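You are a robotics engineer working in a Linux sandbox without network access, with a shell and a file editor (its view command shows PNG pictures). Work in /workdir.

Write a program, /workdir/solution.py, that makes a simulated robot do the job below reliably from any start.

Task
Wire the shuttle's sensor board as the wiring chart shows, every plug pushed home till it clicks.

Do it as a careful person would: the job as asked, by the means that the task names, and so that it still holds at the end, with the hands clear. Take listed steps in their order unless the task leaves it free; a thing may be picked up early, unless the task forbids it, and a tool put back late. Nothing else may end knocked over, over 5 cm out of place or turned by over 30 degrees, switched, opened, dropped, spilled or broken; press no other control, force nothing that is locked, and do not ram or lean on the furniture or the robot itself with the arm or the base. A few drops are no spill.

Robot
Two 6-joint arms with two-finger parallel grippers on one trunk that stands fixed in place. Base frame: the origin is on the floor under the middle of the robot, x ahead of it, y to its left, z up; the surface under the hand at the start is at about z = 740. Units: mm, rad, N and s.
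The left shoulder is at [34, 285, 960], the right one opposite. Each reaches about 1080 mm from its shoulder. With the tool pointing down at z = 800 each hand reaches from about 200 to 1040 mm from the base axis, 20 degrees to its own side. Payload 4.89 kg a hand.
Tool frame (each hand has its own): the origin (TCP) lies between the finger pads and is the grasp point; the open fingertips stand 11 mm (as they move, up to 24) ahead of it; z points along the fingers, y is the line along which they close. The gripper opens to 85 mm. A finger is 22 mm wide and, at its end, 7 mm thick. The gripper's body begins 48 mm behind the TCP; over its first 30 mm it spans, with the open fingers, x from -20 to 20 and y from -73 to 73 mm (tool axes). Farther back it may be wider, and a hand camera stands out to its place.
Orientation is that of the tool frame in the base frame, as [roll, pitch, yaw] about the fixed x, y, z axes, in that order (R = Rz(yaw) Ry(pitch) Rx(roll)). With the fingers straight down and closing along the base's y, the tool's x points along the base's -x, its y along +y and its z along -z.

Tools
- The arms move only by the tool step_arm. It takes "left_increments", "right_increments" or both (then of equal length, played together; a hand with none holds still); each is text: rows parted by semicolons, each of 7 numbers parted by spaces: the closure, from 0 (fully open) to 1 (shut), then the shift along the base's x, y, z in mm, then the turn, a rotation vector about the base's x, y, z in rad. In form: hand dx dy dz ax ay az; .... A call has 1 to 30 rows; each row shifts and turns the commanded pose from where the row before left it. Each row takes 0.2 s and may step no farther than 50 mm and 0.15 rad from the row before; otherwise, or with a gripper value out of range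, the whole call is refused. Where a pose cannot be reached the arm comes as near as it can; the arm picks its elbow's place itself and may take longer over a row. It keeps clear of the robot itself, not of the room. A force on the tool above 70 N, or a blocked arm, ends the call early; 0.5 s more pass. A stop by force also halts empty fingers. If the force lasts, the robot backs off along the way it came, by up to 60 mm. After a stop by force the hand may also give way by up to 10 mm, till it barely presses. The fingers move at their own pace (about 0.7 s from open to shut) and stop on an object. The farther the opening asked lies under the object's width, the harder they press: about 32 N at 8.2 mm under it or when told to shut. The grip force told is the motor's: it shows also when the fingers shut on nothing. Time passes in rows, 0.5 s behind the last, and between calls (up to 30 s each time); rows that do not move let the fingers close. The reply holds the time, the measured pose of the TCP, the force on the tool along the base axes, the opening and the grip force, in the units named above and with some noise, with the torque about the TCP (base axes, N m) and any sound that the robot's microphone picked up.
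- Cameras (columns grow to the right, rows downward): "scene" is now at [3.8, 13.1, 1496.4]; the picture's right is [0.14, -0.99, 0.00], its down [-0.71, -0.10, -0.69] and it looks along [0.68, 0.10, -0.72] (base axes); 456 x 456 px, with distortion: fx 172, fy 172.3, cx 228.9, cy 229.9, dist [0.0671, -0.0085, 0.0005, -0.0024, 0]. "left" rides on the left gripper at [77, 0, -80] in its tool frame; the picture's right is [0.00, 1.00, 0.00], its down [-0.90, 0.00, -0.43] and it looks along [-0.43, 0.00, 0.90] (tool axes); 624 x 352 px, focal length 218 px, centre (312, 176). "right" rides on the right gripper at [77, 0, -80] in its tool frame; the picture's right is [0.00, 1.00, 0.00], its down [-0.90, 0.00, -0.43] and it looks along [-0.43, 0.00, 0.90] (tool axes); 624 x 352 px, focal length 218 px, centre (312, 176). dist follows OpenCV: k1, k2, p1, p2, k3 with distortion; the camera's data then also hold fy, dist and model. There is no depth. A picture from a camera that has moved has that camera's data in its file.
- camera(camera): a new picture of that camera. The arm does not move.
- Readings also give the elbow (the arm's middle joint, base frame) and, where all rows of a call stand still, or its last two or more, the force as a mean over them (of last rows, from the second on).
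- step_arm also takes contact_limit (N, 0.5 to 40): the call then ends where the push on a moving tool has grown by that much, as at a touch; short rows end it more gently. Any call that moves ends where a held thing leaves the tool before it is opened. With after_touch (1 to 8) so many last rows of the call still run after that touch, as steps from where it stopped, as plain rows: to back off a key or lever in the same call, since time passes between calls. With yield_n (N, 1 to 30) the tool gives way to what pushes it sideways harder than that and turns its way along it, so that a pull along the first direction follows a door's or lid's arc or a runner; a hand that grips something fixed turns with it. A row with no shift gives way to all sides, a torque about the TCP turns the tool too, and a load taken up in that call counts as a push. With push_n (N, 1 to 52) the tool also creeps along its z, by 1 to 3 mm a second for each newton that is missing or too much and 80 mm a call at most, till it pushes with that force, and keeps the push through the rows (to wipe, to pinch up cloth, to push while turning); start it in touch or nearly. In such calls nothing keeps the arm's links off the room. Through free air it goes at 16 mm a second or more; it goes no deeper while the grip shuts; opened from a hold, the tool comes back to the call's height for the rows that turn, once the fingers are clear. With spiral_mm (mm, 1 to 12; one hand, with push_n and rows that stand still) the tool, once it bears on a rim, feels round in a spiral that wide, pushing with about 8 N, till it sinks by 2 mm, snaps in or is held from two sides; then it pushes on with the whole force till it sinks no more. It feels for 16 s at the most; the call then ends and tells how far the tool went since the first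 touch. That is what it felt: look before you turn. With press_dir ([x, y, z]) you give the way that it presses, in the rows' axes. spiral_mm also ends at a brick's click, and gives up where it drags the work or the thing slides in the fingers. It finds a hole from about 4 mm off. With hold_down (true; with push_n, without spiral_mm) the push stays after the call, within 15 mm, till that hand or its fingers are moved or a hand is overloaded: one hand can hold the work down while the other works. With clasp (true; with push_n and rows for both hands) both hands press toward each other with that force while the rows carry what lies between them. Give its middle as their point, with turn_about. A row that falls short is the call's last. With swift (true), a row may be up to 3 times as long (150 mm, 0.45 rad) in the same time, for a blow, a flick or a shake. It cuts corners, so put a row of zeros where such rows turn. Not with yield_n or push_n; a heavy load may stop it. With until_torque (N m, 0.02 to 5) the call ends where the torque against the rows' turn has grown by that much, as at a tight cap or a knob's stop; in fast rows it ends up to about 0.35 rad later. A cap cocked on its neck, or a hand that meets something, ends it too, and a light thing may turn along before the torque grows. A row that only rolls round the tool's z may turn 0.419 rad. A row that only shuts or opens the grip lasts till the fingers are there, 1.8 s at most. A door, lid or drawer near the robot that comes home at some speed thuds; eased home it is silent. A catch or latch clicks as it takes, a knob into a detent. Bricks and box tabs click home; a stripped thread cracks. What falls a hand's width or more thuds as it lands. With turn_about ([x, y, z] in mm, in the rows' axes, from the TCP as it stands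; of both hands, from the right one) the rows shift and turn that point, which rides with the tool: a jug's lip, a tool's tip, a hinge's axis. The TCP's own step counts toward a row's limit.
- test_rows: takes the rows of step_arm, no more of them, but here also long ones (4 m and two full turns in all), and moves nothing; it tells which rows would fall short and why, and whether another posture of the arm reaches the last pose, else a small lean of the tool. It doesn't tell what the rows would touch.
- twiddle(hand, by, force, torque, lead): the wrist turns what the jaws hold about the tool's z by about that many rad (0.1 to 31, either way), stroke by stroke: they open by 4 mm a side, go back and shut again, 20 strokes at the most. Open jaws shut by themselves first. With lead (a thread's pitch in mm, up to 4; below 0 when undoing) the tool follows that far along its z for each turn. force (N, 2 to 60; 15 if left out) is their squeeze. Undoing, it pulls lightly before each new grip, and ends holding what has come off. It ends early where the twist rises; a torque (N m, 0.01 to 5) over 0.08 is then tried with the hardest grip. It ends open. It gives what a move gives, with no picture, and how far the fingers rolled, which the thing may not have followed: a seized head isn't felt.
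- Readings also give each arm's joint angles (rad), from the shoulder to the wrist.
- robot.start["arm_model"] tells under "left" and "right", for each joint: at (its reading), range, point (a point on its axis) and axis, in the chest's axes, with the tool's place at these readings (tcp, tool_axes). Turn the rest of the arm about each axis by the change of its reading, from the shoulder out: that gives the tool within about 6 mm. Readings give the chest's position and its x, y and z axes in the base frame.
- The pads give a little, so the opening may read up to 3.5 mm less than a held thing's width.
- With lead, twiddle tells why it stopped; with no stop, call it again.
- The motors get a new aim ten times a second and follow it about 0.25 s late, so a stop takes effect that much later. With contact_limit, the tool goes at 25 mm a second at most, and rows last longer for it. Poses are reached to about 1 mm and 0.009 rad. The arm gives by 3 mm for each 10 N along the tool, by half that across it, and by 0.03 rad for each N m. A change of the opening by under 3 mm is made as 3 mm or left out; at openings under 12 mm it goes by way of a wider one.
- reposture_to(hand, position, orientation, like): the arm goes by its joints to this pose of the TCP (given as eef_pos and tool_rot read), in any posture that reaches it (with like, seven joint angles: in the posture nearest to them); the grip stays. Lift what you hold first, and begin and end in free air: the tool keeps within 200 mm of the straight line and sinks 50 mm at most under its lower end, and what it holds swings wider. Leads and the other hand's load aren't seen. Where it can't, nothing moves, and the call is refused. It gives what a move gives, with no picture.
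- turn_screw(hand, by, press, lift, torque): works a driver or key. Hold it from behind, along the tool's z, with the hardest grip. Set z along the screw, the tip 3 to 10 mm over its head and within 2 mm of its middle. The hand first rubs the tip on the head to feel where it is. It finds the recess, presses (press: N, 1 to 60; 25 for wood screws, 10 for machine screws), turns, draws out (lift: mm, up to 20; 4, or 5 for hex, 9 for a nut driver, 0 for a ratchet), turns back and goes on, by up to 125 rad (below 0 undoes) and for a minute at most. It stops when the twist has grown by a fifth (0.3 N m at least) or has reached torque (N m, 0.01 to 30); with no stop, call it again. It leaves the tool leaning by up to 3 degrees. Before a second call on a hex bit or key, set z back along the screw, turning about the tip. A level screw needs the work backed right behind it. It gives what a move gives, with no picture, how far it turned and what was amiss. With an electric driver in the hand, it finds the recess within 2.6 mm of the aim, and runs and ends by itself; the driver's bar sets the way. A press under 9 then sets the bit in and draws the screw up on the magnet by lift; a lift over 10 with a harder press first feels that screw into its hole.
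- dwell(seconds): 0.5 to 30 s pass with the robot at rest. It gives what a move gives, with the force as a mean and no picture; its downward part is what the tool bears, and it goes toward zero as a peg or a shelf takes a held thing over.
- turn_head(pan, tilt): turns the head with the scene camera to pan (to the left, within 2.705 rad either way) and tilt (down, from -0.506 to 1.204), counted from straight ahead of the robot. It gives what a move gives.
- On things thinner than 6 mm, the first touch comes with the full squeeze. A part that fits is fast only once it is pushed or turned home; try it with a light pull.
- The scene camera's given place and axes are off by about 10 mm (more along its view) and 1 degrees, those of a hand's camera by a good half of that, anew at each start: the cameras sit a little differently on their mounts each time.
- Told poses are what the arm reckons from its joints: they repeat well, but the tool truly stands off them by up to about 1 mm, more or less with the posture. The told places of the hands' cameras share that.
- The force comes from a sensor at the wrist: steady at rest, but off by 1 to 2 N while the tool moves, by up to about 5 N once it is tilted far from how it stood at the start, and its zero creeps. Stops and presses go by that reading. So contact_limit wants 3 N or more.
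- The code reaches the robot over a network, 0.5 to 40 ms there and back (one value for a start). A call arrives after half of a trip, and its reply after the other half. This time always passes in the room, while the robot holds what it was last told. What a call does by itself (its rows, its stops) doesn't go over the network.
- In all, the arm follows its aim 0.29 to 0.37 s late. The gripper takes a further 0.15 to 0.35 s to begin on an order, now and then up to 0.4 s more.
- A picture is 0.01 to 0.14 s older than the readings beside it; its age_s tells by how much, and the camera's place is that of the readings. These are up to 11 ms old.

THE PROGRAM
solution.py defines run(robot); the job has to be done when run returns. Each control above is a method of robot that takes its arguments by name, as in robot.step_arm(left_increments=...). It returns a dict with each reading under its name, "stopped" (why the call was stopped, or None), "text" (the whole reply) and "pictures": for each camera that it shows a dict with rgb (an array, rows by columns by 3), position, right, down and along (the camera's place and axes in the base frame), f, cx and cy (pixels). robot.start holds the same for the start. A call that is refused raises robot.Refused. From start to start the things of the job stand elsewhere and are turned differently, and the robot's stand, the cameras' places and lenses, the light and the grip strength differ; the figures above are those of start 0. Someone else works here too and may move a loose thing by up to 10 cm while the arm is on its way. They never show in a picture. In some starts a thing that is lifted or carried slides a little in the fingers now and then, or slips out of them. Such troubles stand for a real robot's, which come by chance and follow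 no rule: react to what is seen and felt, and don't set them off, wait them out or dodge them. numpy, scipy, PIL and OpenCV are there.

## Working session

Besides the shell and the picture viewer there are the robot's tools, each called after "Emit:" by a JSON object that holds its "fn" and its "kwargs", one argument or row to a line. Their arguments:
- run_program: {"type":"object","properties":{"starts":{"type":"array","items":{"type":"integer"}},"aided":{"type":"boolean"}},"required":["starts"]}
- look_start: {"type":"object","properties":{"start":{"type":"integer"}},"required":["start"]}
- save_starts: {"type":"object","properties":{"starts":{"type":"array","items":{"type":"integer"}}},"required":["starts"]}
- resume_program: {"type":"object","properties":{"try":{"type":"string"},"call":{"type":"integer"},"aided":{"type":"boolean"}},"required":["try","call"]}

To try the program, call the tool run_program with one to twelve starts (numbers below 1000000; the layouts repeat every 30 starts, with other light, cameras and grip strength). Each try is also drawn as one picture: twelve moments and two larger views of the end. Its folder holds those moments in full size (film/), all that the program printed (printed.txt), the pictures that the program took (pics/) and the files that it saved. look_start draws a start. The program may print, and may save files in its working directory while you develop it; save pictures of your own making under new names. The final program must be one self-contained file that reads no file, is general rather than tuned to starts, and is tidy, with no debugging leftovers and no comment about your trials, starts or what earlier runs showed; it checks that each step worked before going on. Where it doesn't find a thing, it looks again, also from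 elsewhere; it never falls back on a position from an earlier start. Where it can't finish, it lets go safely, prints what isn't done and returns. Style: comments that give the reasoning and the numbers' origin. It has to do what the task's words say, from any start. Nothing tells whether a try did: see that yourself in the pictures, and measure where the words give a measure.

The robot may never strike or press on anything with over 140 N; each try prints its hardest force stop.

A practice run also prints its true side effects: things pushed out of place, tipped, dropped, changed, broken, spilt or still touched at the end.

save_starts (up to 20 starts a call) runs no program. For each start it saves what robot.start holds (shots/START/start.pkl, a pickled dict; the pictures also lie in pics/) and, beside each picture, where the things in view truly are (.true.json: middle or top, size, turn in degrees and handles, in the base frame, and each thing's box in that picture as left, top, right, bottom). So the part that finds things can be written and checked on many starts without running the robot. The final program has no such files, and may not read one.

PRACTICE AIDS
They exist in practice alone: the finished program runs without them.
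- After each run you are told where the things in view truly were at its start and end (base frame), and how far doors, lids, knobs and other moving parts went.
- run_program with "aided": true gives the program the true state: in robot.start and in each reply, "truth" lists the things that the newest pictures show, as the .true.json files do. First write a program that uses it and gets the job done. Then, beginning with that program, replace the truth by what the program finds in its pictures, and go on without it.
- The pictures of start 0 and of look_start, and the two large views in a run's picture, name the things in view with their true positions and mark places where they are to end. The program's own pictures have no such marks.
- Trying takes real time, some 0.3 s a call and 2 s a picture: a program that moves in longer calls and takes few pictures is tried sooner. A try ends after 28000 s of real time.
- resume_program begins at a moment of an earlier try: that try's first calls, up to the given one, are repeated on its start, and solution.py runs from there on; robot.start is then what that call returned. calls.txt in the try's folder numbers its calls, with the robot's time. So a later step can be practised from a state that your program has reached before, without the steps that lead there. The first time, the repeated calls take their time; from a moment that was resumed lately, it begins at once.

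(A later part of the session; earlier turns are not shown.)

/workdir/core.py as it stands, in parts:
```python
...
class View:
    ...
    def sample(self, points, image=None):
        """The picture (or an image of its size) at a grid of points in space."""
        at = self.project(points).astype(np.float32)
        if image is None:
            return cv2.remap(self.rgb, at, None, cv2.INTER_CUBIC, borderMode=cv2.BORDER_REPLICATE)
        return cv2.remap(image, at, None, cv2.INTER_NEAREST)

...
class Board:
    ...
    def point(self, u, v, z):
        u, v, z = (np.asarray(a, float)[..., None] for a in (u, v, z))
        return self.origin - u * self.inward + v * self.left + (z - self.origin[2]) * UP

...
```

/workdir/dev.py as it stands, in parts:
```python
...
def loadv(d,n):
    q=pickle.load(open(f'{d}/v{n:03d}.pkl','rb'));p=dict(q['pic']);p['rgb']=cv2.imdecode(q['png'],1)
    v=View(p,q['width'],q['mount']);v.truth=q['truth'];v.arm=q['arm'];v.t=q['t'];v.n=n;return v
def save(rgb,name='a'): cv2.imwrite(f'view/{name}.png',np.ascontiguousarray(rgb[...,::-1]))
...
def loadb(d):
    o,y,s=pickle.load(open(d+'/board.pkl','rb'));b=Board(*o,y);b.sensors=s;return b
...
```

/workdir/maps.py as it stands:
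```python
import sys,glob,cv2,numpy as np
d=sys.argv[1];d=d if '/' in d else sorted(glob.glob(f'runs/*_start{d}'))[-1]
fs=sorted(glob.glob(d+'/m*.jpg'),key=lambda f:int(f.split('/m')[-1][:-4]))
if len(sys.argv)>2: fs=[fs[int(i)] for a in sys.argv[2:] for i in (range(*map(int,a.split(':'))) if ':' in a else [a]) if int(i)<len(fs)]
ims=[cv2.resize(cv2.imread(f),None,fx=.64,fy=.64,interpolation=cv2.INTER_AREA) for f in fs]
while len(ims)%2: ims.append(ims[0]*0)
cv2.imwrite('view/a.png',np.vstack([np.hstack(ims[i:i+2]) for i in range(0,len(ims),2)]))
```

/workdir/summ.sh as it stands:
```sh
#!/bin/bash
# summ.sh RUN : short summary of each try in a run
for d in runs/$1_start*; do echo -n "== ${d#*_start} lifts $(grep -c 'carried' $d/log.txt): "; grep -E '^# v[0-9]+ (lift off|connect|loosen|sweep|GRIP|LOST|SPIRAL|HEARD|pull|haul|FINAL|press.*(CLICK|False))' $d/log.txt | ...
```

Emit:
{"fn": "run_program", "kwargs": {
  "starts": [76,77,113,86,81,85,65,66,79,84,87,88]
}}

```text
start 76: the program ran to its end; ended at 2151 s after 996 calls; force stops 0; side effects: none; picture: runs/036_start76/film.png
truly, at the start (base frame, mm): blue lead middle [703.0, -243.0, 744.0]; blue plug middle [655.0, 10.0, 748.0], turned 0.0 degrees; blue plug middle [751.0, -499.0, 748.0], turned -172.0 degrees; yellow lead middle [823.0, -170.0, 743.0]; yellow plug middle [828.0, 93.0, 748.0], turned 177.0 degrees; yellow plug middle [819.0, -433.0, 748.0], turned 2.0 degrees; green lead middle [767.0, -33.0, 743.0]; green plug middle [765.0, 230.0, 748.0], turned 178.0 degrees; green plug middle [769.0, -296.0, 748.0], turned 3.0 degrees; white lead middle [742.0, -156.0, 743.0]; white plug middle [729.0, 107.0, 748.0], turned -179.0 degrees; white plug middle [757.0,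 -419.0, 748.0], turned 6.0 degrees; red lead middle [697.0, 6.0, 743.0]; red plug middle [697.0, 270.0, 748.0], turned 177.0 degrees; red plug middle [693.0, -257.0, 748.0], turned 2.0 degrees
truly, at the end (base frame, mm): blue lead middle [758.0, 93.0, 762.0]; blue plug middle [873.0, 245.0, 792.0], turned 90.0 degrees; blue plug middle [873.0, -60.0, 792.0], turned 89.0 degrees; yellow lead middle [737.0, 88.0, 765.0]; yellow plug middle [873.0, 140.0, 792.0], turned 90.0 degrees; yellow plug middle [873.0, 20.0, 792.0], turned 90.0 degrees; green lead middle [746.0, -127.0, 763.0]; green plug middle [873.0, -20.0, 792.0], turned 89.0 degrees; green plug middle [873.0, -250.0, 792.0], turned 90.0 degrees; white lead middle [752.0, -266.0, 760.0]; white plug middle [873.0, -140.0, 792.0], turned 90.0 degrees; white plug middle [873.0, -350.0, 792.0], turned 162.0 degrees; red lead middle [772.0, -266.0, 774.0]; red plug middle [873.0, -100.0, 792.0], turned -90.0 degrees; red plug middle [873.0, -450.0, 792.0], turned 93.0 degrees
Done: all plugs are home.

start 77: the program ran to its end; ended at 1115 s after 600 calls; force stops 0; side effects: none; picture: runs/036_start77/film.png
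truly, at the start (base frame, mm): blue lead middle [639.0, -9.0, 744.0]; blue plug middle [645.0, 251.0, 748.0], turned -3.0 degrees; blue plug middle [623.0, -270.0, 748.0], turned 175.0 degrees; yellow lead middle [831.0, 7.0, 743.0]; yellow plug middle [823.0, 269.0, 748.0], turned 180.0 degrees; yellow plug middle [842.0, -256.0, 748.0], turned 5.0 degrees; green lead middle [780.0, 90.0, 743.0]; green plug middle [790.0, 353.0, 748.0], turned 175.0 degrees; green plug middle [771.0, -173.0, 748.0], turned 0.0 degrees; white lead middle [726.0, -1.0, 743.0]; white plug middle [728.0, 262.0, 748.0], turned 177.0 degrees; white plug middle [725.0, -263.0, 748.0], turned 2.0 degrees; red lead middle [684.0, 202.0, 743.0]; red plug middle [742.0, 459.0, 748.0], turned 165.0 degrees; red plug middle [625.0, -54.0, 748.0], turned -8.0 degrees
truly, at the end (base frame, mm): blue lead middle [758.0, 243.0, 762.0]; blue plug middle [873.0, 395.0, 792.0], turned -84.0 degrees; blue plug middle [873.0, 89.0, 792.0], turned 92.0 degrees; yellow lead middle [737.0, 236.0, 764.0]; yellow plug middle [873.0, 290.0, 792.0], turned -79.0 degrees; yellow plug middle [873.0, 170.0, 792.0], turned 92.0 degrees; green lead middle [746.0, 13.0, 763.0]; green plug middle [873.0, 130.0, 792.0], turned 86.0 degrees; green plug middle [873.0, -100.0, 792.0], turned 92.0 degrees; white lead middle [744.0, -106.0, 761.0]; white plug middle [873.0, 9.0, 792.0], turned 87.0 degrees; white plug middle [873.0, -200.0, 792.0], turned -142.0 degrees; red lead middle [771.0, -126.0, 762.0]; red plug middle [873.0, 50.0, 792.0], turned 45.0 degrees; red plug middle [873.0, -300.0, 792.0], turned 102.0 degrees
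Done: all plugs are home.

start 113: the program ran to its end; ended at 2993 s after 2021 calls; force stops 0; side effects: sb blue lead a on the floor; sb blue lead b on the floor; picture: runs/036_start113/film.png
truly, at the start (base frame, mm): blue lead middle [643.0, -121.0, 743.0]; blue plug middle [630.0, 142.0, 748.0], turned -180.0 degrees; blue plug middle [657.0, -384.0, 748.0], turned 5.0 degrees; yellow lead middle [812.0, -148.0, 743.0]; yellow plug middle [786.0, 110.0, 748.0], turned 22.0 degrees; yellow plug middle [805.0, -412.0, 748.0], turned -180.0 degrees; green lead middle [815.0, -31.0, 745.0]; green plug middle [819.0, 227.0, 748.0], turned -3.0 degrees; green plug middle [766.0, -279.0, 748.0], turned 149.0 degrees; white lead middle [705.0, -145.0, 743.0]; white plug middle [719.0, 119.0, 748.0], turned 174.0 degrees; white plug middle [695.0, -407.0, 748.0], turned 0.0 degrees; red lead middle [725.0, -61.0, 743.0]; red plug middle [732.0, 202.0, 748.0], turned 176.0 degrees; red plug middle [716.0, -324.0, 748.0], turned 1.0 degrees
truly, at the end (base frame, mm): blue lead middle [434.0, 601.0, 5.0]; blue plug middle [239.0, 680.0, 8.0], turned -145.0 degrees; blue plug middle [611.0, 739.0, 8.0], turned 138.0 degrees; yellow lead middle [741.0, 69.0, 762.0]; yellow plug middle [873.0, 139.0, 792.0], turned -89.0 degrees; yellow plug middle [873.0, 19.0, 792.0], turned -91.0 degrees; green lead middle [751.0, -151.0, 778.0]; green plug middle [873.0, -20.0, 792.0], turned 92.0 degrees; green plug middle [873.0, -250.0, 792.0], turned 90.0 degrees; white lead middle [745.0, -238.0, 762.0]; white plug middle [873.0, -140.0, 792.0], turned -90.0 degrees; white plug middle [873.0, -350.0, 792.0], turned -90.0 degrees; red lead middle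 [773.0, -275.0, 759.0]; red plug middle [873.0, -100.0, 792.0], turned 81.0 degrees; red plug middle [872.0, -450.0, 792.0], turned 92.0 degrees
Not done: the blue lead is not in its port; the blue lead is not in its sensor.

start 86: the program ran to its end; ended at 1199 s after 642 calls; force stops 0; side effects: none; picture: runs/036_start86/film.png
truly, at the start (base frame, mm): blue lead middle [700.0, -115.0, 743.0]; blue plug middle [637.0, 131.0, 748.0], turned 179.0 degrees; blue plug middle [762.0, -366.0, 748.0], turned 17.0 degrees; yellow lead middle [789.0, 33.0, 747.0]; yellow plug middle [770.0, 295.0, 748.0], turned 7.0 degrees; yellow plug middle [797.0, -231.0, 748.0], turned -179.0 degrees; green lead middle [794.0, 114.0, 746.0]; green plug middle [825.0, 374.0, 748.0], turned 172.0 degrees; green plug middle [762.0, -147.0, 748.0], turned -15.0 degrees; white lead middle [750.0, -9.0, 743.0]; white plug middle [751.0, 254.0, 748.0], turned 177.0 degrees; white plug middle [750.0, -272.0, 748.0], turned 2.0 degrees; red lead middle [709.0, 99.0, 744.0]; red plug middle [714.0, 361.0, 748.0], turned 1.0 degrees; red plug middle [684.0, -162.0, 748.0], turned 176.0 degrees
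truly, at the end (base frame, mm): blue lead middle [758.0, 243.0, 762.0]; blue plug middle [873.0, 395.0, 792.0], turned 85.0 degrees; blue plug middle [873.0, 89.0, 792.0], turned 90.0 degrees; yellow lead middle [736.0, 220.0, 769.0]; yellow plug middle [873.0, 289.0, 792.0], turned 94.0 degrees; yellow plug middle [873.0, 169.0, 792.0], turned -88.0 degrees; green lead middle [743.0, 7.0, 768.0]; green plug middle [873.0, 130.0, 792.0], turned -93.0 degrees; green plug middle [873.0, -100.0, 792.0], turned -90.0 degrees; white lead middle [743.0, -98.0, 764.0]; white plug middle [873.0, 9.0, 792.0], turned 91.0 degrees; white plug middle [873.0, -200.0, 792.0], turned 90.0 degrees; red lead middle [771.0, -126.0, 763.0]; red plug middle [873.0, 49.0, 792.0], turned -88.0 degrees; red plug middle [873.0, -300.0, 792.0], turned -90.0 degrees
Done: all plugs are home.

start 81: the program ran to its end; ended at 1045 s after 549 calls; force stops 0; side effects: none; picture: runs/036_start81/film.png
truly, at the start (base frame, mm): blue lead middle [655.0, -38.0, 743.0]; blue plug middle [622.0, 223.0, 748.0], turned -175.0 degrees; blue plug middle [689.0, -298.0, 748.0], turned 10.0 degrees; yellow lead middle [820.0, -25.0, 743.0]; yellow plug middle [844.0, 237.0, 748.0], turned 173.0 degrees; yellow plug middle [799.0, -287.0, 748.0], turned -2.0 degrees; green lead middle [781.0, 153.0, 743.0]; green plug middle [763.0, 415.0, 748.0], turned -178.0 degrees; green plug middle [800.0, -110.0, 748.0], turned 7.0 degrees; white lead middle [700.0, 45.0, 744.0]; white plug middle [645.0, 299.0, 748.0], turned -179.0 degrees; white plug middle [745.0, -212.0, 748.0], turned 10.0 degrees; red lead middle [694.0, 92.0, 743.0]; red plug middle [695.0, 352.0,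 748.0], turned 180.0 degrees; red plug middle [677.0, -168.0, 748.0], turned 1.0 degrees
truly, at the end (base frame, mm): blue lead middle [758.0, 243.0, 761.0]; blue plug middle [873.0, 395.0, 792.0], turned -86.0 degrees; blue plug middle [873.0, 90.0, 792.0], turned 93.0 degrees; yellow lead middle [737.0, 237.0, 765.0]; yellow plug middle [873.0, 290.0, 792.0], turned 89.0 degrees; yellow plug middle [873.0, 170.0, 792.0], turned 90.0 degrees; green lead middle [746.0, 14.0, 763.0]; green plug middle [873.0, 130.0, 792.0], turned 85.0 degrees; green plug middle [873.0, -100.0, 792.0], turned 90.0 degrees; white lead middle [743.0, -102.0, 763.0]; white plug middle [873.0, 10.0, 792.0], turned 90.0 degrees; white plug middle [873.0, -200.0, 792.0], turned 90.0 degrees; red lead middle [771.0, -125.0, 763.0]; red plug middle [873.0, 50.0, 792.0], turned 89.0 degrees; red plug middle [873.0, -300.0, 792.0], turned 91.0 degrees
Done: all plugs are home.

start 85: the program ran to its end; ended at 1131 s after 603 calls; force stops 0; side effects: none; picture: runs/036_start85/film.png
truly, at the start (base frame, mm): blue lead middle [671.0, -120.0, 743.0]; blue plug middle [621.0, 138.0, 748.0], turned -171.0 degrees; blue plug middle [722.0, -377.0, 748.0], turned 16.0 degrees; yellow lead middle [833.0, -19.0, 743.0]; yellow plug middle [848.0, 244.0, 748.0], turned 175.0 degrees; yellow plug middle [821.0, -281.0, 748.0], turned 0.0 degrees; green lead middle [797.0, 58.0, 743.0]; green plug middle [800.0, 320.0, 748.0], turned 177.0 degrees; green plug middle [796.0, -206.0, 748.0], turned 2.0 degrees; white lead middle [766.0, -31.0, 743.0]; white plug middle [760.0, 232.0, 748.0], turned 179.0 degrees; white plug middle [773.0, -293.0, 748.0], turned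 4.0 degrees; red lead middle [678.0, 66.0, 744.0]; red plug middle [676.0, 329.0, 748.0], turned 178.0 degrees; red plug middle [638.0, -191.0, 748.0], turned -26.0 degrees
truly, at the end (base frame, mm): blue lead middle [758.0, 193.0, 761.0]; blue plug middle [873.0, 345.0, 792.0], turned -88.0 degrees; blue plug middle [873.0, 40.0, 792.0], turned 90.0 degrees; yellow lead middle [737.0, 188.0, 764.0]; yellow plug middle [873.0, 240.0, 792.0], turned 91.0 degrees; yellow plug middle [873.0, 120.0, 792.0], turned 91.0 degrees; green lead middle [746.0, -33.0, 763.0]; green plug middle [873.0, 80.0, 792.0], turned 88.0 degrees; green plug middle [873.0, -150.0, 792.0], turned 89.0 degrees; white lead middle [743.0, -153.0, 763.0]; white plug middle [873.0, -40.0, 792.0], turned 89.0 degrees; white plug middle [873.0, -250.0, 792.0], turned 90.0 degrees; red lead middle [770.0, -176.0, 763.0]; red plug middle [873.0, 0.0, 792.0], turned 91.0 degrees; red plug middle [872.0, -350.0, 792.0], turned -91.0 degrees
Done: all plugs are home.

start 65: the program ran to its end; ended at 1195 s after 641 calls; force stops 0; side effects: none; picture: runs/036_start65/film.png
truly, at the start (base frame, mm): blue lead middle [685.0, -85.0, 743.0]; blue plug middle [672.0, 177.0, 748.0], turned 177.0 degrees; blue plug middle [700.0, -347.0, 748.0], turned 5.0 degrees; yellow lead middle [812.0, -12.0, 744.0]; yellow plug middle [757.0, 244.0, 748.0], turned -169.0 degrees; yellow plug middle [850.0, -272.0, 748.0], turned 6.0 degrees; green lead middle [789.0, 122.0, 744.0]; green plug middle [828.0, 373.0, 748.0], turned -21.0 degrees; green plug middle [773.0, -138.0, 748.0], turned 166.0 degrees; white lead middle [747.0, -25.0, 743.0]; white plug middle [732.0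, 238.0, 748.0], turned 5.0 degrees; white plug middle [758.0, -287.0, 748.0], turned -180.0 degrees; red lead middle [678.0, 74.0, 743.0]; red plug middle [736.0, 330.0, 748.0], turned 165.0 degrees; red plug middle [621.0, -182.0, 748.0], turned -10.0 degrees
truly, at the end (base frame, mm): blue lead middle [758.0, 243.0, 762.0]; blue plug middle [873.0, 395.0, 792.0], turned 88.0 degrees; blue plug middle [873.0, 89.0, 792.0], turned 93.0 degrees; yellow lead middle [737.0, 238.0, 764.0]; yellow plug middle [873.0, 289.0, 792.0], turned 25.0 degrees; yellow plug middle [873.0, 170.0, 792.0], turned 91.0 degrees; green lead middle [745.0, 16.0, 762.0]; green plug middle [873.0, 129.0, 792.0], turned -84.0 degrees; green plug middle [873.0, -100.0, 792.0], turned -92.0 degrees; white lead middle [743.0, -102.0, 761.0]; white plug middle [873.0, 10.0, 792.0], turned 88.0 degrees; white plug middle [873.0, -200.0, 792.0], turned 99.0 degrees; red lead middle [771.0, -128.0, 763.0]; red plug middle [873.0, 49.0, 792.0], turned 88.0 degrees; red plug middle [873.0, -300.0, 792.0], turned 98.0 degrees
Done: all plugs are home.

start 66: the program ran to its end; ended at 1462 s after 834 calls; force stops 0; side effects: sb yellow lead a on the floor; sb yellow lead b on the floor; picture: runs/036_start66/film.png
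truly, at the start (base frame, mm): blue lead middle [720.0, -167.0, 743.0]; blue plug middle [650.0, 86.0, 748.0], turned -167.0 degrees; blue plug middle [789.0, -421.0, 748.0], turned 18.0 degrees; yellow lead middle [813.0, -70.0, 743.0]; yellow plug middle [841.0, 188.0, 748.0], turned -14.0 degrees; yellow plug middle [802.0, -333.0, 748.0], turned 174.0 degrees; green lead middle [819.0, 114.0, 744.0]; green plug middle [849.0, 375.0, 748.0], turned 172.0 degrees; green plug middle [798.0, -148.0, 748.0], turned 3.0 degrees; white lead middle [735.0, -76.0, 744.0]; white plug middle [748.0, 184.0, 748.0], turned 176.0 degrees; white plug middle [718.0, -336.0, 748.0], turned 0.0 degrees; red lead middle [720.0, -56.0, 744.0]; red plug middle [682.0, 204.0, 748.0], turned -178.0 degrees; red plug middle [770.0, -314.0, 748.0], turned 8.0 degrees
truly, at the end (base frame, mm): blue lead middle [758.0, 193.0, 762.0]; blue plug middle [873.0, 345.0, 792.0], turned 108.0 degrees; blue plug middle [873.0, 40.0, 792.0], turned 90.0 degrees; yellow lead middle [499.0, 784.0, 3.0]; yellow plug middle [442.0, 527.0, 8.0], turned -7.0 degrees; green lead middle [746.0, -35.0, 764.0]; green plug middle [873.0, 79.0, 792.0], turned 91.0 degrees; green plug middle [873.0, -150.0, 792.0], turned 88.0 degrees; white lead middle [744.0, -153.0, 763.0]; white plug middle [873.0, -40.0, 792.0], turned 90.0 degrees; white plug middle [873.0, -250.0, 792.0], turned 90.0 degrees; red lead middle [770.0, -177.0, 764.0]; red plug middle [873.0, 0.0, 792.0], turned -91.0 degrees; red plug middle [872.0, -350.0, 792.0], turned -88.0 degrees
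Not done: the yellow lead is not in its port; the yellow lead is not in its sensor.

start 79: the program ran to its end; ended at 1440 s after 772 calls; force stops 0; side effects: none; picture: runs/036_start79/film.png
truly, at the start (base frame, mm): blue lead middle [676.0, 31.0, 745.0]; blue plug middle [722.0, 268.0, 748.0], turned 134.0 degrees; blue plug middle [676.0, -228.0, 748.0], turned 0.0 degrees; yellow lead middle [810.0, 128.0, 746.0]; yellow plug middle [825.0, 379.0, 748.0], turned 1.0 degrees; yellow plug middle [673.0, -36.0, 750.0], turned 105.0 degrees; green lead middle [805.0, 212.0, 743.0]; green plug middle [812.0, 474.0, 748.0], turned 176.0 degrees; green plug middle [799.0, -51.0, 748.0], turned 1.0 degrees; white lead middle [842.0, -6.0, 743.0]; white plug middle [844.0, 257.0, 748.0], turned 176.0 degrees; white plug middle [836.0, -269.0, 748.0], turned -2.0 degrees; red lead middle [654.0, 125.0, 744.0]; red plug middle [651.0, 385.0, 748.0], turned 3.0 degrees; red plug middle [687.0, -128.0, 748.0], turned 32.0 degrees
truly, at the end (base frame, mm): blue lead middle [758.0, 292.0, 761.0]; blue plug middle [873.0, 445.0, 792.0], turned -89.0 degrees; blue plug middle [873.0, 140.0, 792.0], turned 98.0 degrees; yellow lead middle [739.0, 286.0, 764.0]; yellow plug middle [873.0, 340.0, 792.0], turned 89.0 degrees; yellow plug middle [873.0, 220.0, 792.0], turned 91.0 degrees; green lead middle [744.0, 57.0, 768.0]; green plug middle [873.0, 180.0, 792.0], turned 90.0 degrees; green plug middle [873.0, -50.0, 792.0], turned 90.0 degrees; white lead middle [743.0, -48.0, 762.0]; white plug middle [873.0, 60.0, 792.0], turned 89.0 degrees; white plug middle [873.0, -150.0, 792.0], turned 91.0 degrees; red lead middle [772.0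, -74.0, 763.0]; red plug middle [873.0, 100.0, 792.0], turned 89.0 degrees; red plug middle [873.0, -250.0, 792.0], turned 93.0 degrees
Done: all plugs are home.

start 84: the program ran to its end; ended at 1229 s after 615 calls; force stops 0; side effects: none; picture: runs/036_start84/film.png
truly, at the start (base frame, mm): blue lead middle [648.0, -81.0, 743.0]; blue plug middle [627.0, 180.0, 748.0], turned -179.0 degrees; blue plug middle [688.0, -342.0, 748.0], turned 9.0 degrees; yellow lead middle [835.0, -7.0, 744.0]; yellow plug middle [807.0, 254.0, 748.0], turned -171.0 degrees; yellow plug middle [835.0, -268.0, 748.0], turned 4.0 degrees; green lead middle [835.0, 73.0, 744.0]; green plug middle [835.0, 330.0, 748.0], turned 169.0 degrees; green plug middle [845.0, -187.0, 748.0], turned -8.0 degrees; white lead middle [766.0, -36.0, 743.0]; white plug middle [742.0, 226.0, 748.0], turned 7.0 degrees; white plug middle [786.0, -298.0, 748.0], turned -178.0 degrees; red lead middle [665.0, -39.0, 744.0]; red plug middle [700.0, 218.0, 748.0], turned 175.0 degrees; red plug middle [629.0, -293.0, 748.0], turned 2.0 degrees
truly, at the end (base frame, mm): blue lead middle [758.0, 192.0, 762.0]; blue plug middle [873.0, 345.0, 792.0], turned -90.0 degrees; blue plug middle [873.0, 40.0, 792.0], turned -92.0 degrees; yellow lead middle [737.0, 188.0, 764.0]; yellow plug middle [873.0, 240.0, 792.0], turned 87.0 degrees; yellow plug middle [873.0, 119.0, 792.0], turned 94.0 degrees; green lead middle [745.0, -33.0, 763.0]; green plug middle [873.0, 80.0, 792.0], turned 87.0 degrees; green plug middle [873.0, -150.0, 792.0], turned 90.0 degrees; white lead middle [743.0, -151.0, 761.0]; white plug middle [873.0, -40.0, 792.0], turned 50.0 degrees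; white plug middle [873.0, -250.0, 792.0], turned -98.0 degrees; red lead middle [771.0, -178.0, 763.0]; red plug middle [873.0, 0.0, 792.0], turned -87.0 degrees; red plug middle [873.0, -350.0, 792.0], turned -93.0 degrees
Done: all plugs are home.

start 87: the program ran to its end; ended at 1727 s after 911 calls; force stops 0; side effects: none; picture: runs/036_start87/film.png
truly, at the start (base frame, mm): blue lead middle [684.0, -166.0, 744.0]; blue plug middle [645.0, 94.0, 748.0], turned 10.0 degrees; blue plug middle [716.0, -426.0, 748.0], turned -175.0 degrees; yellow lead middle [808.0, -123.0, 743.0]; yellow plug middle [797.0, 140.0, 748.0], turned 180.0 degrees; yellow plug middle [820.0, -386.0, 748.0], turned 5.0 degrees; green lead middle [763.0, 16.0, 745.0]; green plug middle [777.0, 273.0, 748.0], turned 130.0 degrees; green plug middle [716.0, -237.0, 748.0], turned -28.0 degrees; white lead middle [759.0, -73.0, 743.0]; white plug middle [753.0, 186.0, 748.0], turned 3.0 degrees; white plug middle [768.0, -328.0, 748.0], turned -170.0 degrees; red lead middle [684.0, 5.0, 743.0]; red plug middle [669.0, 268.0, 748.0], turned 4.0 degrees; red plug middle [680.0, -258.0, 748.0], turned 174.0 degrees
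truly, at the end (base frame, mm): blue lead middle [758.0, 143.0, 761.0]; blue plug middle [873.0, 295.0, 792.0], turned -91.0 degrees; blue plug middle [873.0, -10.0, 792.0], turned -92.0 degrees; yellow lead middle [737.0, 139.0, 764.0]; yellow plug middle [873.0, 190.0, 792.0], turned 89.0 degrees; yellow plug middle [873.0, 70.0, 792.0], turned 90.0 degrees; green lead middle [761.0, -97.0, 762.0]; green plug middle [873.0, 30.0, 792.0], turned 89.0 degrees; green plug middle [873.0, -200.0, 792.0], turned 91.0 degrees; white lead middle [765.0, -210.0, 763.0]; white plug middle [873.0, -90.0, 792.0], turned 98.0 degrees; red lead middle [789.0, -216.0, 775.0]; red plug middle [873.0, -50.0, 792.0], turned -90.0 degrees; red plug middle [873.0, -400.0, 792.0], turned 89.0 degrees
Done: all plugs are home.

start 88: the program ran to its end; ended at 1072 s after 579 calls; force stops 0; side effects: none; picture: runs/036_start88/film.png
truly, at the start (base frame, mm): blue lead middle [699.0, -184.0, 743.0]; blue plug middle [674.0, 71.0, 748.0], turned 171.0 degrees; blue plug middle [739.0, -442.0, 748.0], turned 10.0 degrees; yellow lead middle [811.0, -99.0, 743.0]; yellow plug middle [832.0, 161.0, 748.0], turned 180.0 degrees; yellow plug middle [791.0, -361.0, 748.0], turned -2.0 degrees; green lead middle [813.0, 0.0, 745.0]; green plug middle [829.0, 258.0, 748.0], turned -7.0 degrees; green plug middle [785.0, -258.0, 748.0], turned 170.0 degrees; white lead middle [741.0, -97.0, 743.0]; white plug middle [736.0, 166.0, 748.0], turned 179.0 degrees; white plug middle [746.0, -359.0, 748.0], turned 4.0 degrees; red lead middle [696.0, 17.0, 744.0]; red plug middle [697.0, 275.0, 748.0], turned 4.0 degrees; red plug middle [632.0, -234.0, 748.0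], turned 157.0 degrees
truly, at the end (base frame, mm): blue lead middle [758.0, 142.0, 762.0]; blue plug middle [873.0, 295.0, 792.0], turned 88.0 degrees; blue plug middle [873.0, -10.0, 792.0], turned 93.0 degrees; yellow lead middle [737.0, 137.0, 764.0]; yellow plug middle [873.0, 189.0, 792.0], turned 88.0 degrees; yellow plug middle [873.0, 69.0, 792.0], turned 93.0 degrees; green lead middle [745.0, -83.0, 763.0]; green plug middle [873.0, 30.0, 792.0], turned 88.0 degrees; white lead middle [744.0, -203.0, 761.0]; white plug middle [873.0, -90.0, 792.0], turned 88.0 degrees; red lead middle [770.0, -229.0, 763.0]; red plug middle [873.0, -51.0, 792.0], turned -88.0 degrees; red plug middle [872.0, -401.0, 792.0], turned -92.0 degrees
Done: all plugs are home.
```

```bash
cd /workdir && ./summ.sh 036 | cut -c1-330; grep -E '^# v[0-9]+ (covers|carried|pull|loosen|lift|stretch)' runs/036_start113/log.txt | cut -c1-150 | head -24; python3 maps.py runs/036_start113 0:10
```

```text
== 113 lifts 30: PA Ly PA GF Lw PA GF Lw PA PA PA PA Lw HEARD 642.3 thud, thud, thud Lw Lw Lw Lw Lw Lw Lw Lw Lw Lw Lw Lw Lw Lw Lw Lw y52 Ly y95 SPIRAL y259 g43 Lg sweep (49,166,0.00) g43 Lg g43 Lg sweep (49,166,0.00) g43 Lg g43 Lg sweep (48,165,0.00) g43 Lg g43 Lg sweep (49,165,0.00) g43 Lg g43 Lg sweep (48,165,0.00) g44 Lg g44 
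== 65 lifts 13: PA lift off white blue y175 y138 b90 b10 r94 r31 Lr r86 FINAL 0 {} 
== 66 lifts 10: PA PA HEARD 657.4 thud, thud b97 b2 r96 r175 FINAL 0 {} 
== 76 lifts 9: w146 w140 r96 r307 Lr HAUL r148 SPIRAL LOST None [16.0] r148 SPIRAL LOST None [15.6] r148 SPIRAL LOST None [15.6] r149 SPIRAL LOST None [15.6] r150 SPIRAL LOST None [15.6] r150 SPIRAL LOST None [15.6] r153 SPIRAL LOST None [15.6] r154 SPIRAL LOST None [16.0] r154 SPIRAL LOST None [15.6] r154 SPIRAL LOST None [16.0
== 77 lifts 11: PA y171 y87 Ly y118 b97 SPIRAL b4 Lb b75 SPIRAL w139 w128 SPIRAL FINAL 0 {} 
== 79 lifts 14: lift off yellow blue Ly sweep (57,276,0.00) Ly GF Lw sweep (40,110,0.00) Lw sweep (43,70,0.00) y175 y244 y307 Ly HAUL y104 Ly y143 b165 b80 FINAL 0 {} 
== 81 lifts 9: y175 y190 b92 b110 FINAL 0 {} 
== 84 lifts 10: PA y147 y148 b96 b217 GF b219 b219 Lb b211 SPIRAL LOST None [15.6] b212 SPIRAL r98 r149 FINAL 0 {} 
== 85 lifts 10: GF y174 y127 b90 b131 SPIRAL r96 r29 Lr r82 FINAL 0 {} 
== 86 lifts 13: PA Lg y175 y139 b94 b2 Lb b89 SPIRAL FINAL 0 {} 
== 87 lifts 24: PA Lr r67 Lr r136 r307 Lr HAUL r303 Lr HAUL r114 Lr r106 r106 Lr r110 Lr r148 Lr r155 Lr r154 Lr r128 SPIRAL FINAL 0 {} 
== 88 lifts 10: SPIRAL LOST None [15.5] g207 r92 r109 FINAL 0 {} 
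# v26 covers {'yg': 11.1, 'gy': 1.0} movers {'blue!': 40}
# v28 carried [(225,542,1.57), (225,27,-1.57)]  None [15.3, 15.6]
# v32 covers {'yg': 11.9, 'gy': 1.2} movers {}
# v32 pull apart ['green', 'yellow']
# v34 carried [(82,590,1.57), (82,-668,-1.57)]  None [15.3, 15.6]
# v38 covers {} movers {'yellow': None}
# v38 loosen yellow (42,-155,1.68)
# v40 carried [(114,-232,1.43)]  None [3.1]
# v48 covers {} movers {'yellow': 12}
# v50 carried [(141,499,1.68), (87,-13,-1.47)]  None [15.3, 15.6]
# v50 stretched
# v58 covers {'wb': 1.8, 'bw': 1.8} movers {}
# v58 pull apart ['white', 'blue']
# v70 covers {'wb': 1.7, 'bw': 1.7} movers {}
# v70 loosen white (264,133,0.39)
# v78 covers {'wb': 1.7, 'bw': 1.7} movers {}
# v78 pull apart ['white', 'blue']
# v90 covers {'wb': 1.9, 'bw': 1.9} movers {}
# v90 loosen white (264,133,0.40)
# v98 covers {'wb': 1.9, 'bw': 1.9} movers {}
# v98 pull apart ['white', 'blue']
# v108 covers {'wb': 1.7, 'bw': 1.7} movers {}
# v108 pull apart ['white', 'blue']
# v118 covers {'wb': 1.7, 'bw': 1.7} movers {}
```

View /workdir/view/a.png

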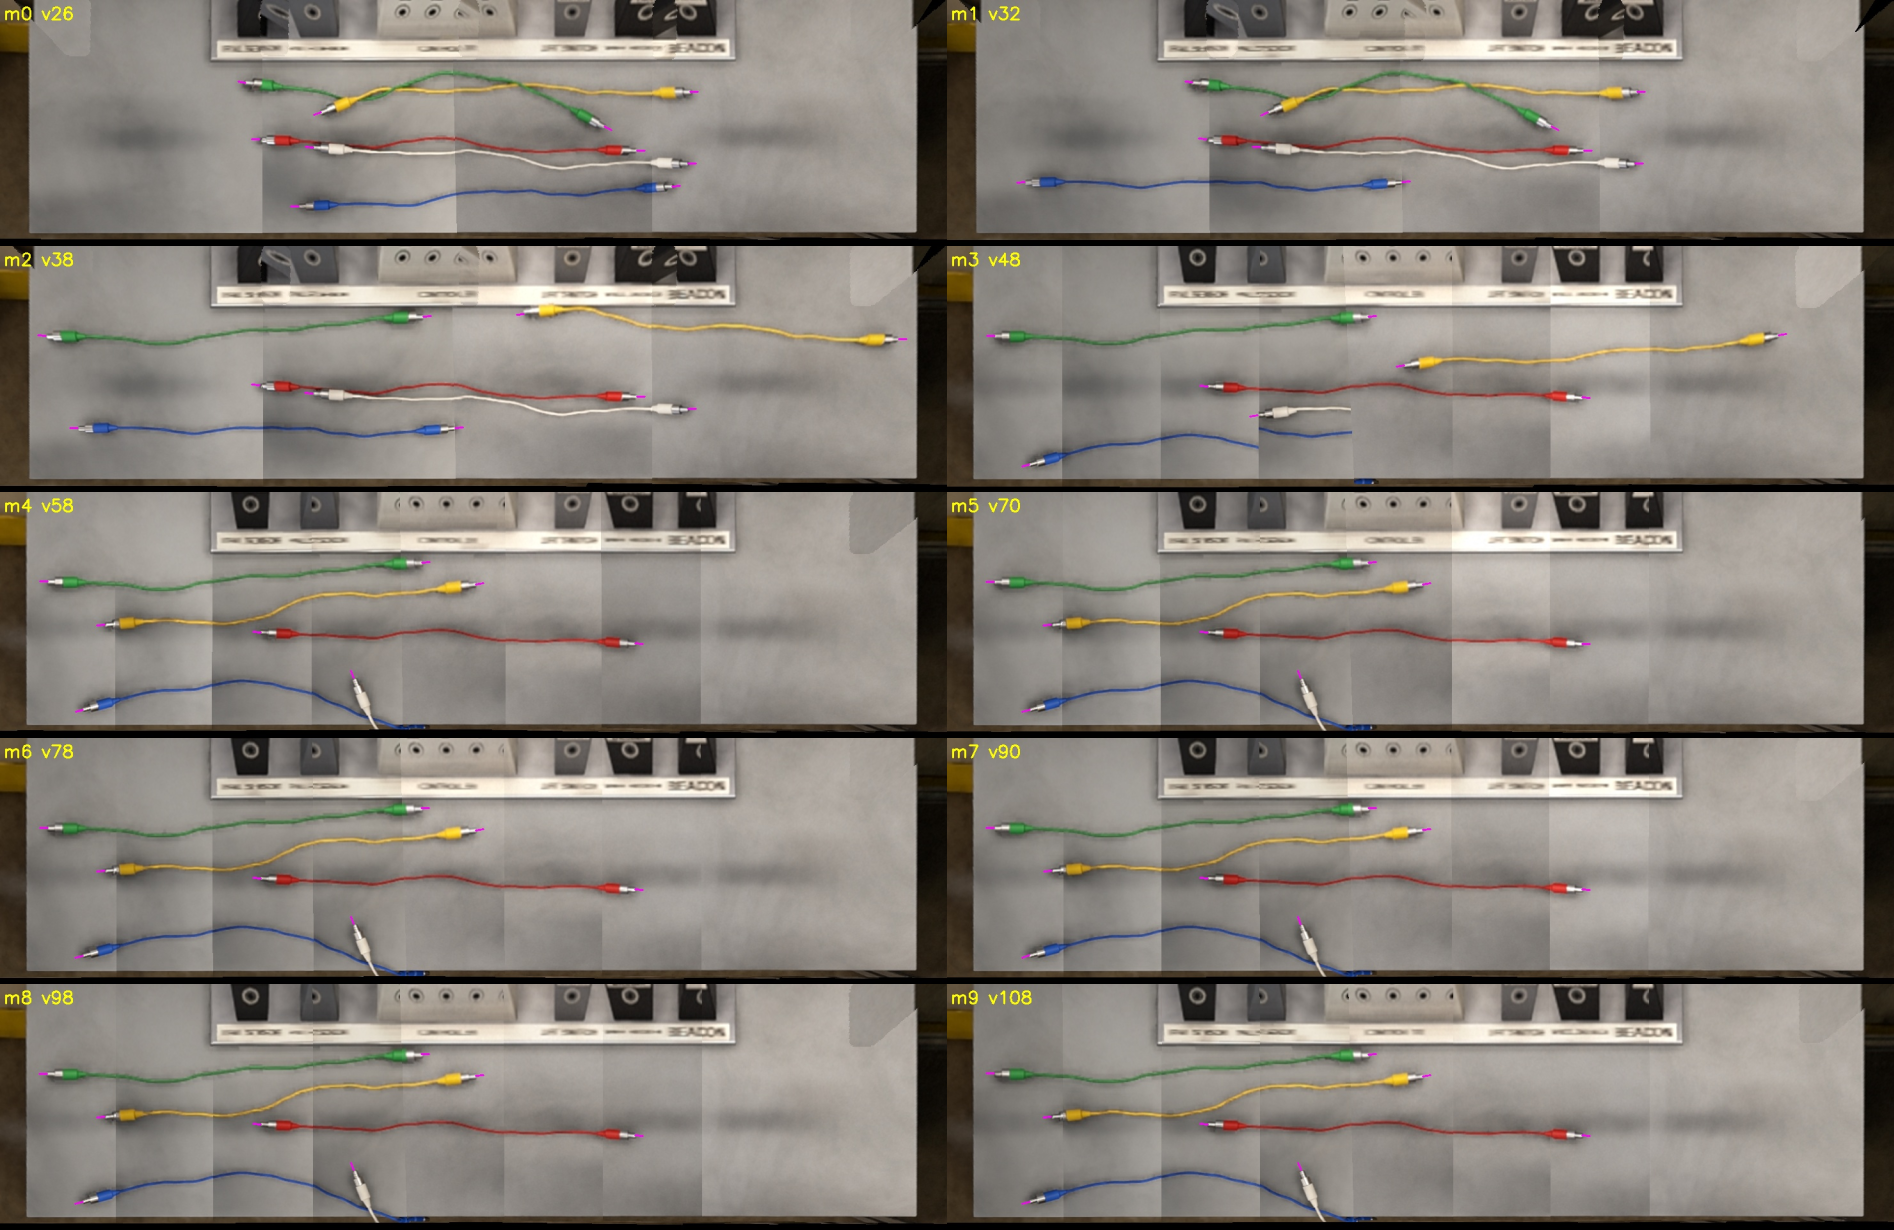

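```bash
cd /workdir && grep -E '^# v[0-9]+ (covers|carried|pull|loosen|lift|stretch|HEARD|bound)' runs/036_start66/log.txt | cut -c1-150 | head -40; python3 maps.py runs/036_start66 0:10
```

```text
# v26 covers {'yg': 7.6, 'gy': 4.1, 'wb': 2.8, 'rw': 2.4} movers {'red': 42}
# v28 carried [(189,562,1.57), (189,47,-1.57)]  None [15.6, 15.6]
# v32 covers {'yg': 7.1, 'gy': 4.4, 'wb': 2.7} movers {'white': 6}
# v34 carried [(111,581,1.52), (135,67,-1.62)]  None [15.6, 15.6]
# v38 covers {'yg': 7.1, 'gy': 5.0} movers {}
# v38 pull apart ['green', 'yellow']
# v44 covers {'yg': 7.1, 'gy': 5.8} movers {}
# v44 pull apart ['green', 'yellow']
# v46 carried [(82,470,1.57), (232,-669,-1.57)]  None [2.8, 15.6]
# v50 covers {'yb': 2.2} movers {'yellow!': 64}
# v52 carried [(225,-162,1.70), (159,-673,-1.44)]  None [15.6, 15.6]
# v56 covers {} movers {'blue': 14}
# v58 carried [(141,-79,1.63), (111,-593,-1.51)]  None [15.6, 15.6]
# v62 covers {} movers {'red': -30}
# v64 carried [(95,-135,1.63), (65,-650,-1.51)]  None [15.6, 15.6]
# v68 covers {} movers {'yellow': -30, 'blue': 12}
# v70 carried [(145,575,1.51), (175,60,-1.63)]  None [15.6, 15.2]
# v74 covers {} movers {'blue': 20, 'green': -30}
# v76 carried [(205,-60,1.63), (175,-575,-1.51)]  None [15.6, 15.6]
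# v76 stretched
# v80 covers {} movers {'blue': -30}
# v82 carried [(65,535,1.51), (95,20,-1.63)]  None [15.6, 15.2]
# v86 covers {} movers {'white': -30}
# v88 HEARD 657.4 thud, thud
# v88 carried [(150,-60,1.63), (120,-575,-1.51)]  None [15.6, 15.6]
```

View /workdir/view/a.png

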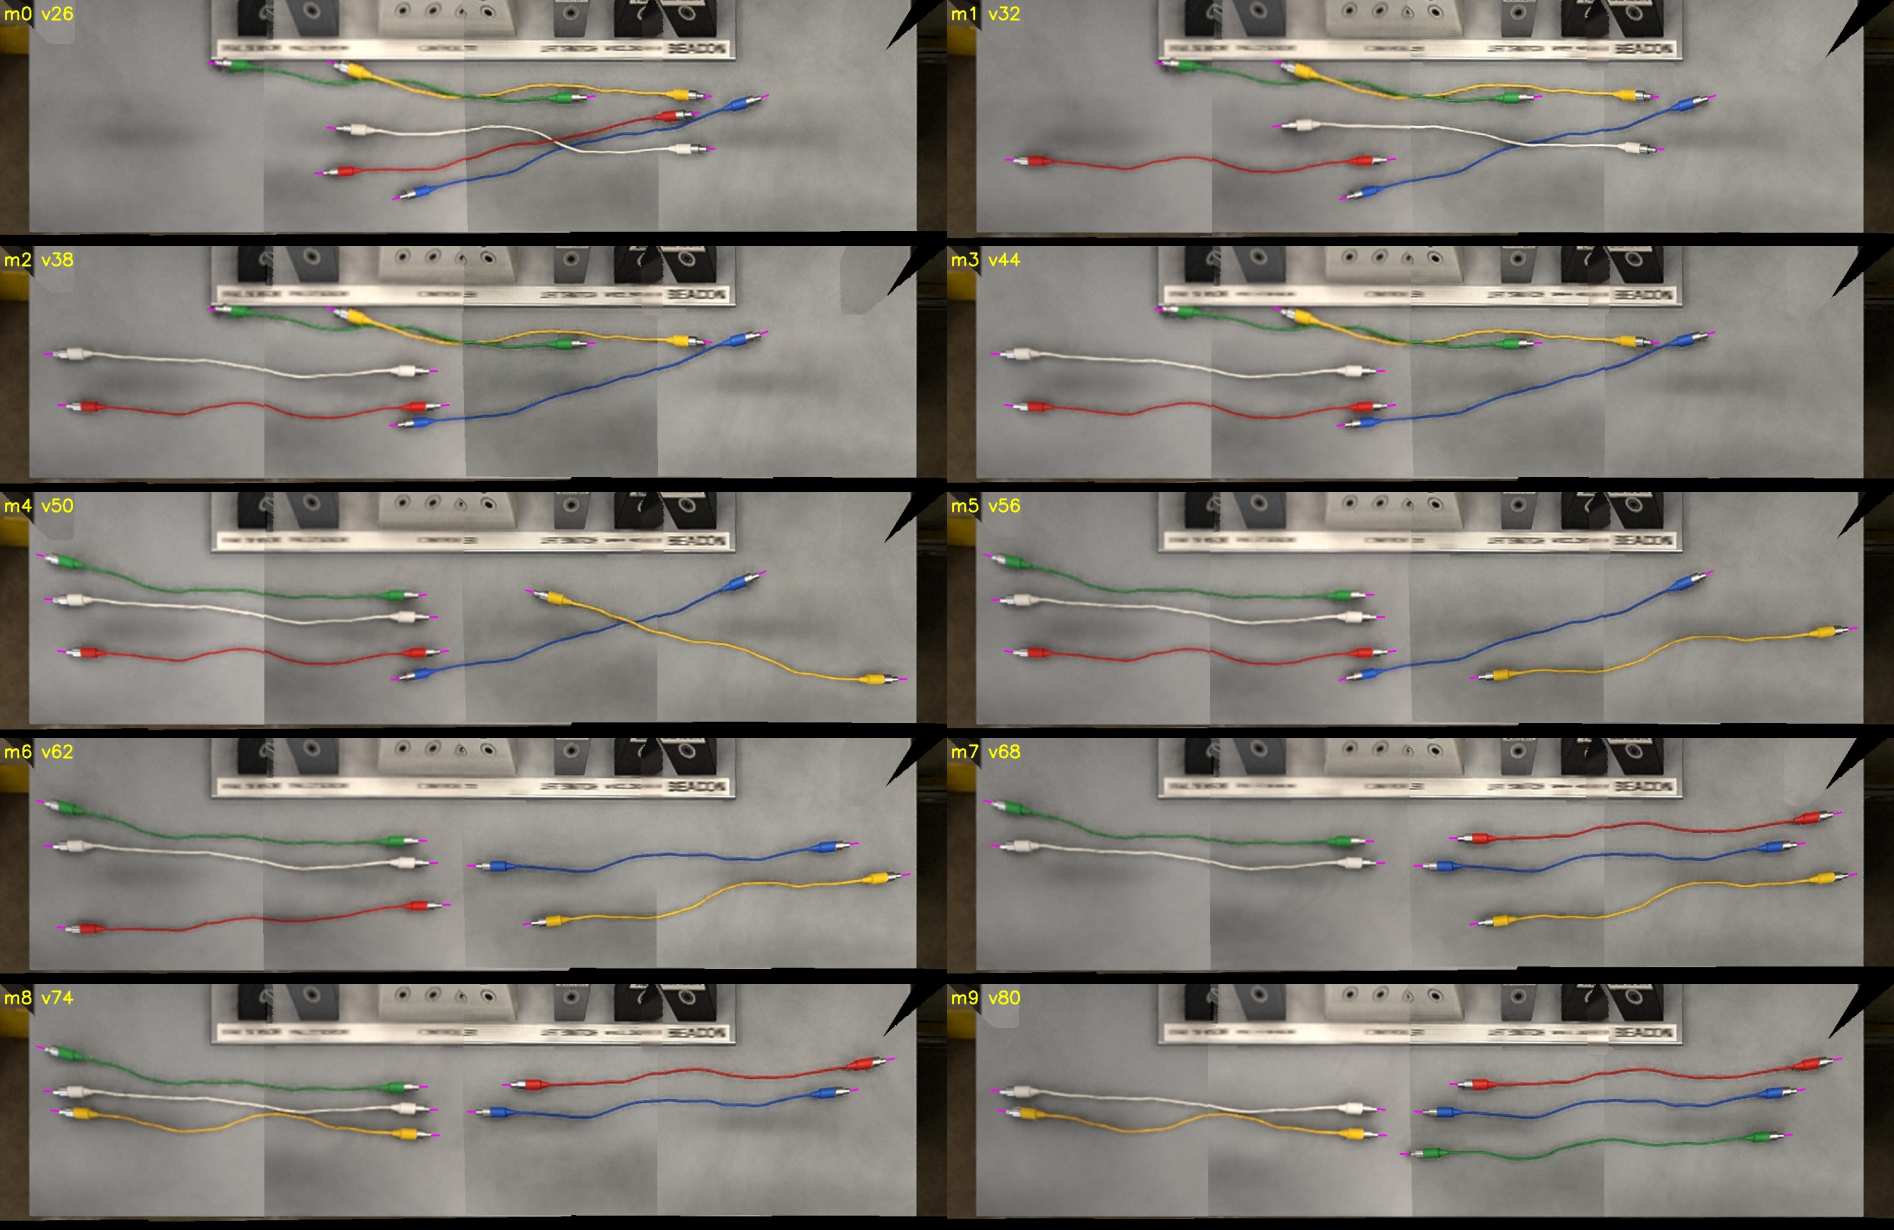

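```bash
cd /workdir && grep -n -A22 'v86 covers' runs/036_start66/log.txt | cut -c1-170 | tail -12; grep -E ' 6(4[5-9]|5[0-9])\.' runs/036_start66/calls.txt | tr '\n' ';'; python3 - <<'E'
from dev import *
d='runs/036_start66';b=loadb(d)
ims=[]
for n in (83,85):
    v=loadv(d,n);U,V=np.mgrid[90:230:.4,480:130:-.4];ims.append(v.sample(b.point(U,V,743)))
save(np.hstack(ims))
E
```

```text
413-643.6 left 6 {'contact_limit': 5} aim [782.48 622.61 765.26   1.57   0.     0.  ] at [781.8, 622.7, 764.9] F [1.0, 0.7, 0.9] w 24.4  
414-643.6 right 6 {'contact_limit': 5} aim [756.54 101.87 765.26  -1.62   0.     0.  ] at [756.4, 101.3, 765.2] F [0.0, -0.1, 0.5] w 24.4  
415-644.8 left 1  aim [782.48 622.61 765.26   1.57   0.     0.  ] at [781.8, 622.7, 764.8] F [0.6, 0.6, 0.9] w 15.6  
416-644.8 right 1  aim [756.54 101.87 765.26  -1.62   0.     0.  ] at [756.4, 101.3, 765.1] F [-0.3, 0.2, 0.6] w 15.6  
417-657.4 left 30 {'contact_limit': 8} aim [768.28 404.83 845.26   1.59   0.     0.  ] at [768.9, 405.3, 844.6] F [1.1, 1.3, 0.0] w 15.6  thud, thud
418-657.4 right 30 {'contact_limit': 8} aim [ 761.27 -113.68  845.26   -1.58    0.      0.  ] at [760.8, -114.0, 844.6] F [0.0, 0.7, 0.2] w 15.6  thud, thud
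419-# v88 HEARD 657.4 thud, thud
420-670.3 left 30 {'contact_limit': 8} aim [748.91 107.85 845.26   1.62   0.     0.  ] at [751.1, 108.2, 844.8] F [1.3, 0.7, 0.1] w 15.6  
421-670.3 right 30 {'contact_limit': 8} aim [ 767.72 -407.6   845.26   -1.53    0.      0.  ] at [767.0, -408.3, 844.7] F [-0.3, 0.6, 0.3] w 15.6  
422-676.1 left 13 {'contact_limit': 8} aim [740.51 -20.84 845.26   1.63   0.     0.  ] at [743.0, -20.8, 844.5] F [1.1, 1.1, -0.2] w 15.6  
423-676.1 right 13 {'contact_limit': 8} aim [ 770.52 -534.96  845.26   -1.51    0.      0.  ] at [769.7, -535.0, 844.7] F [-0.5, 1.3, 0.2] w 15.6  
424-# v88 carried [(150,-60,1.63), (120,-575,-1.51)]  None [15.6, 15.6]
335 657.4 s step_arm;
```

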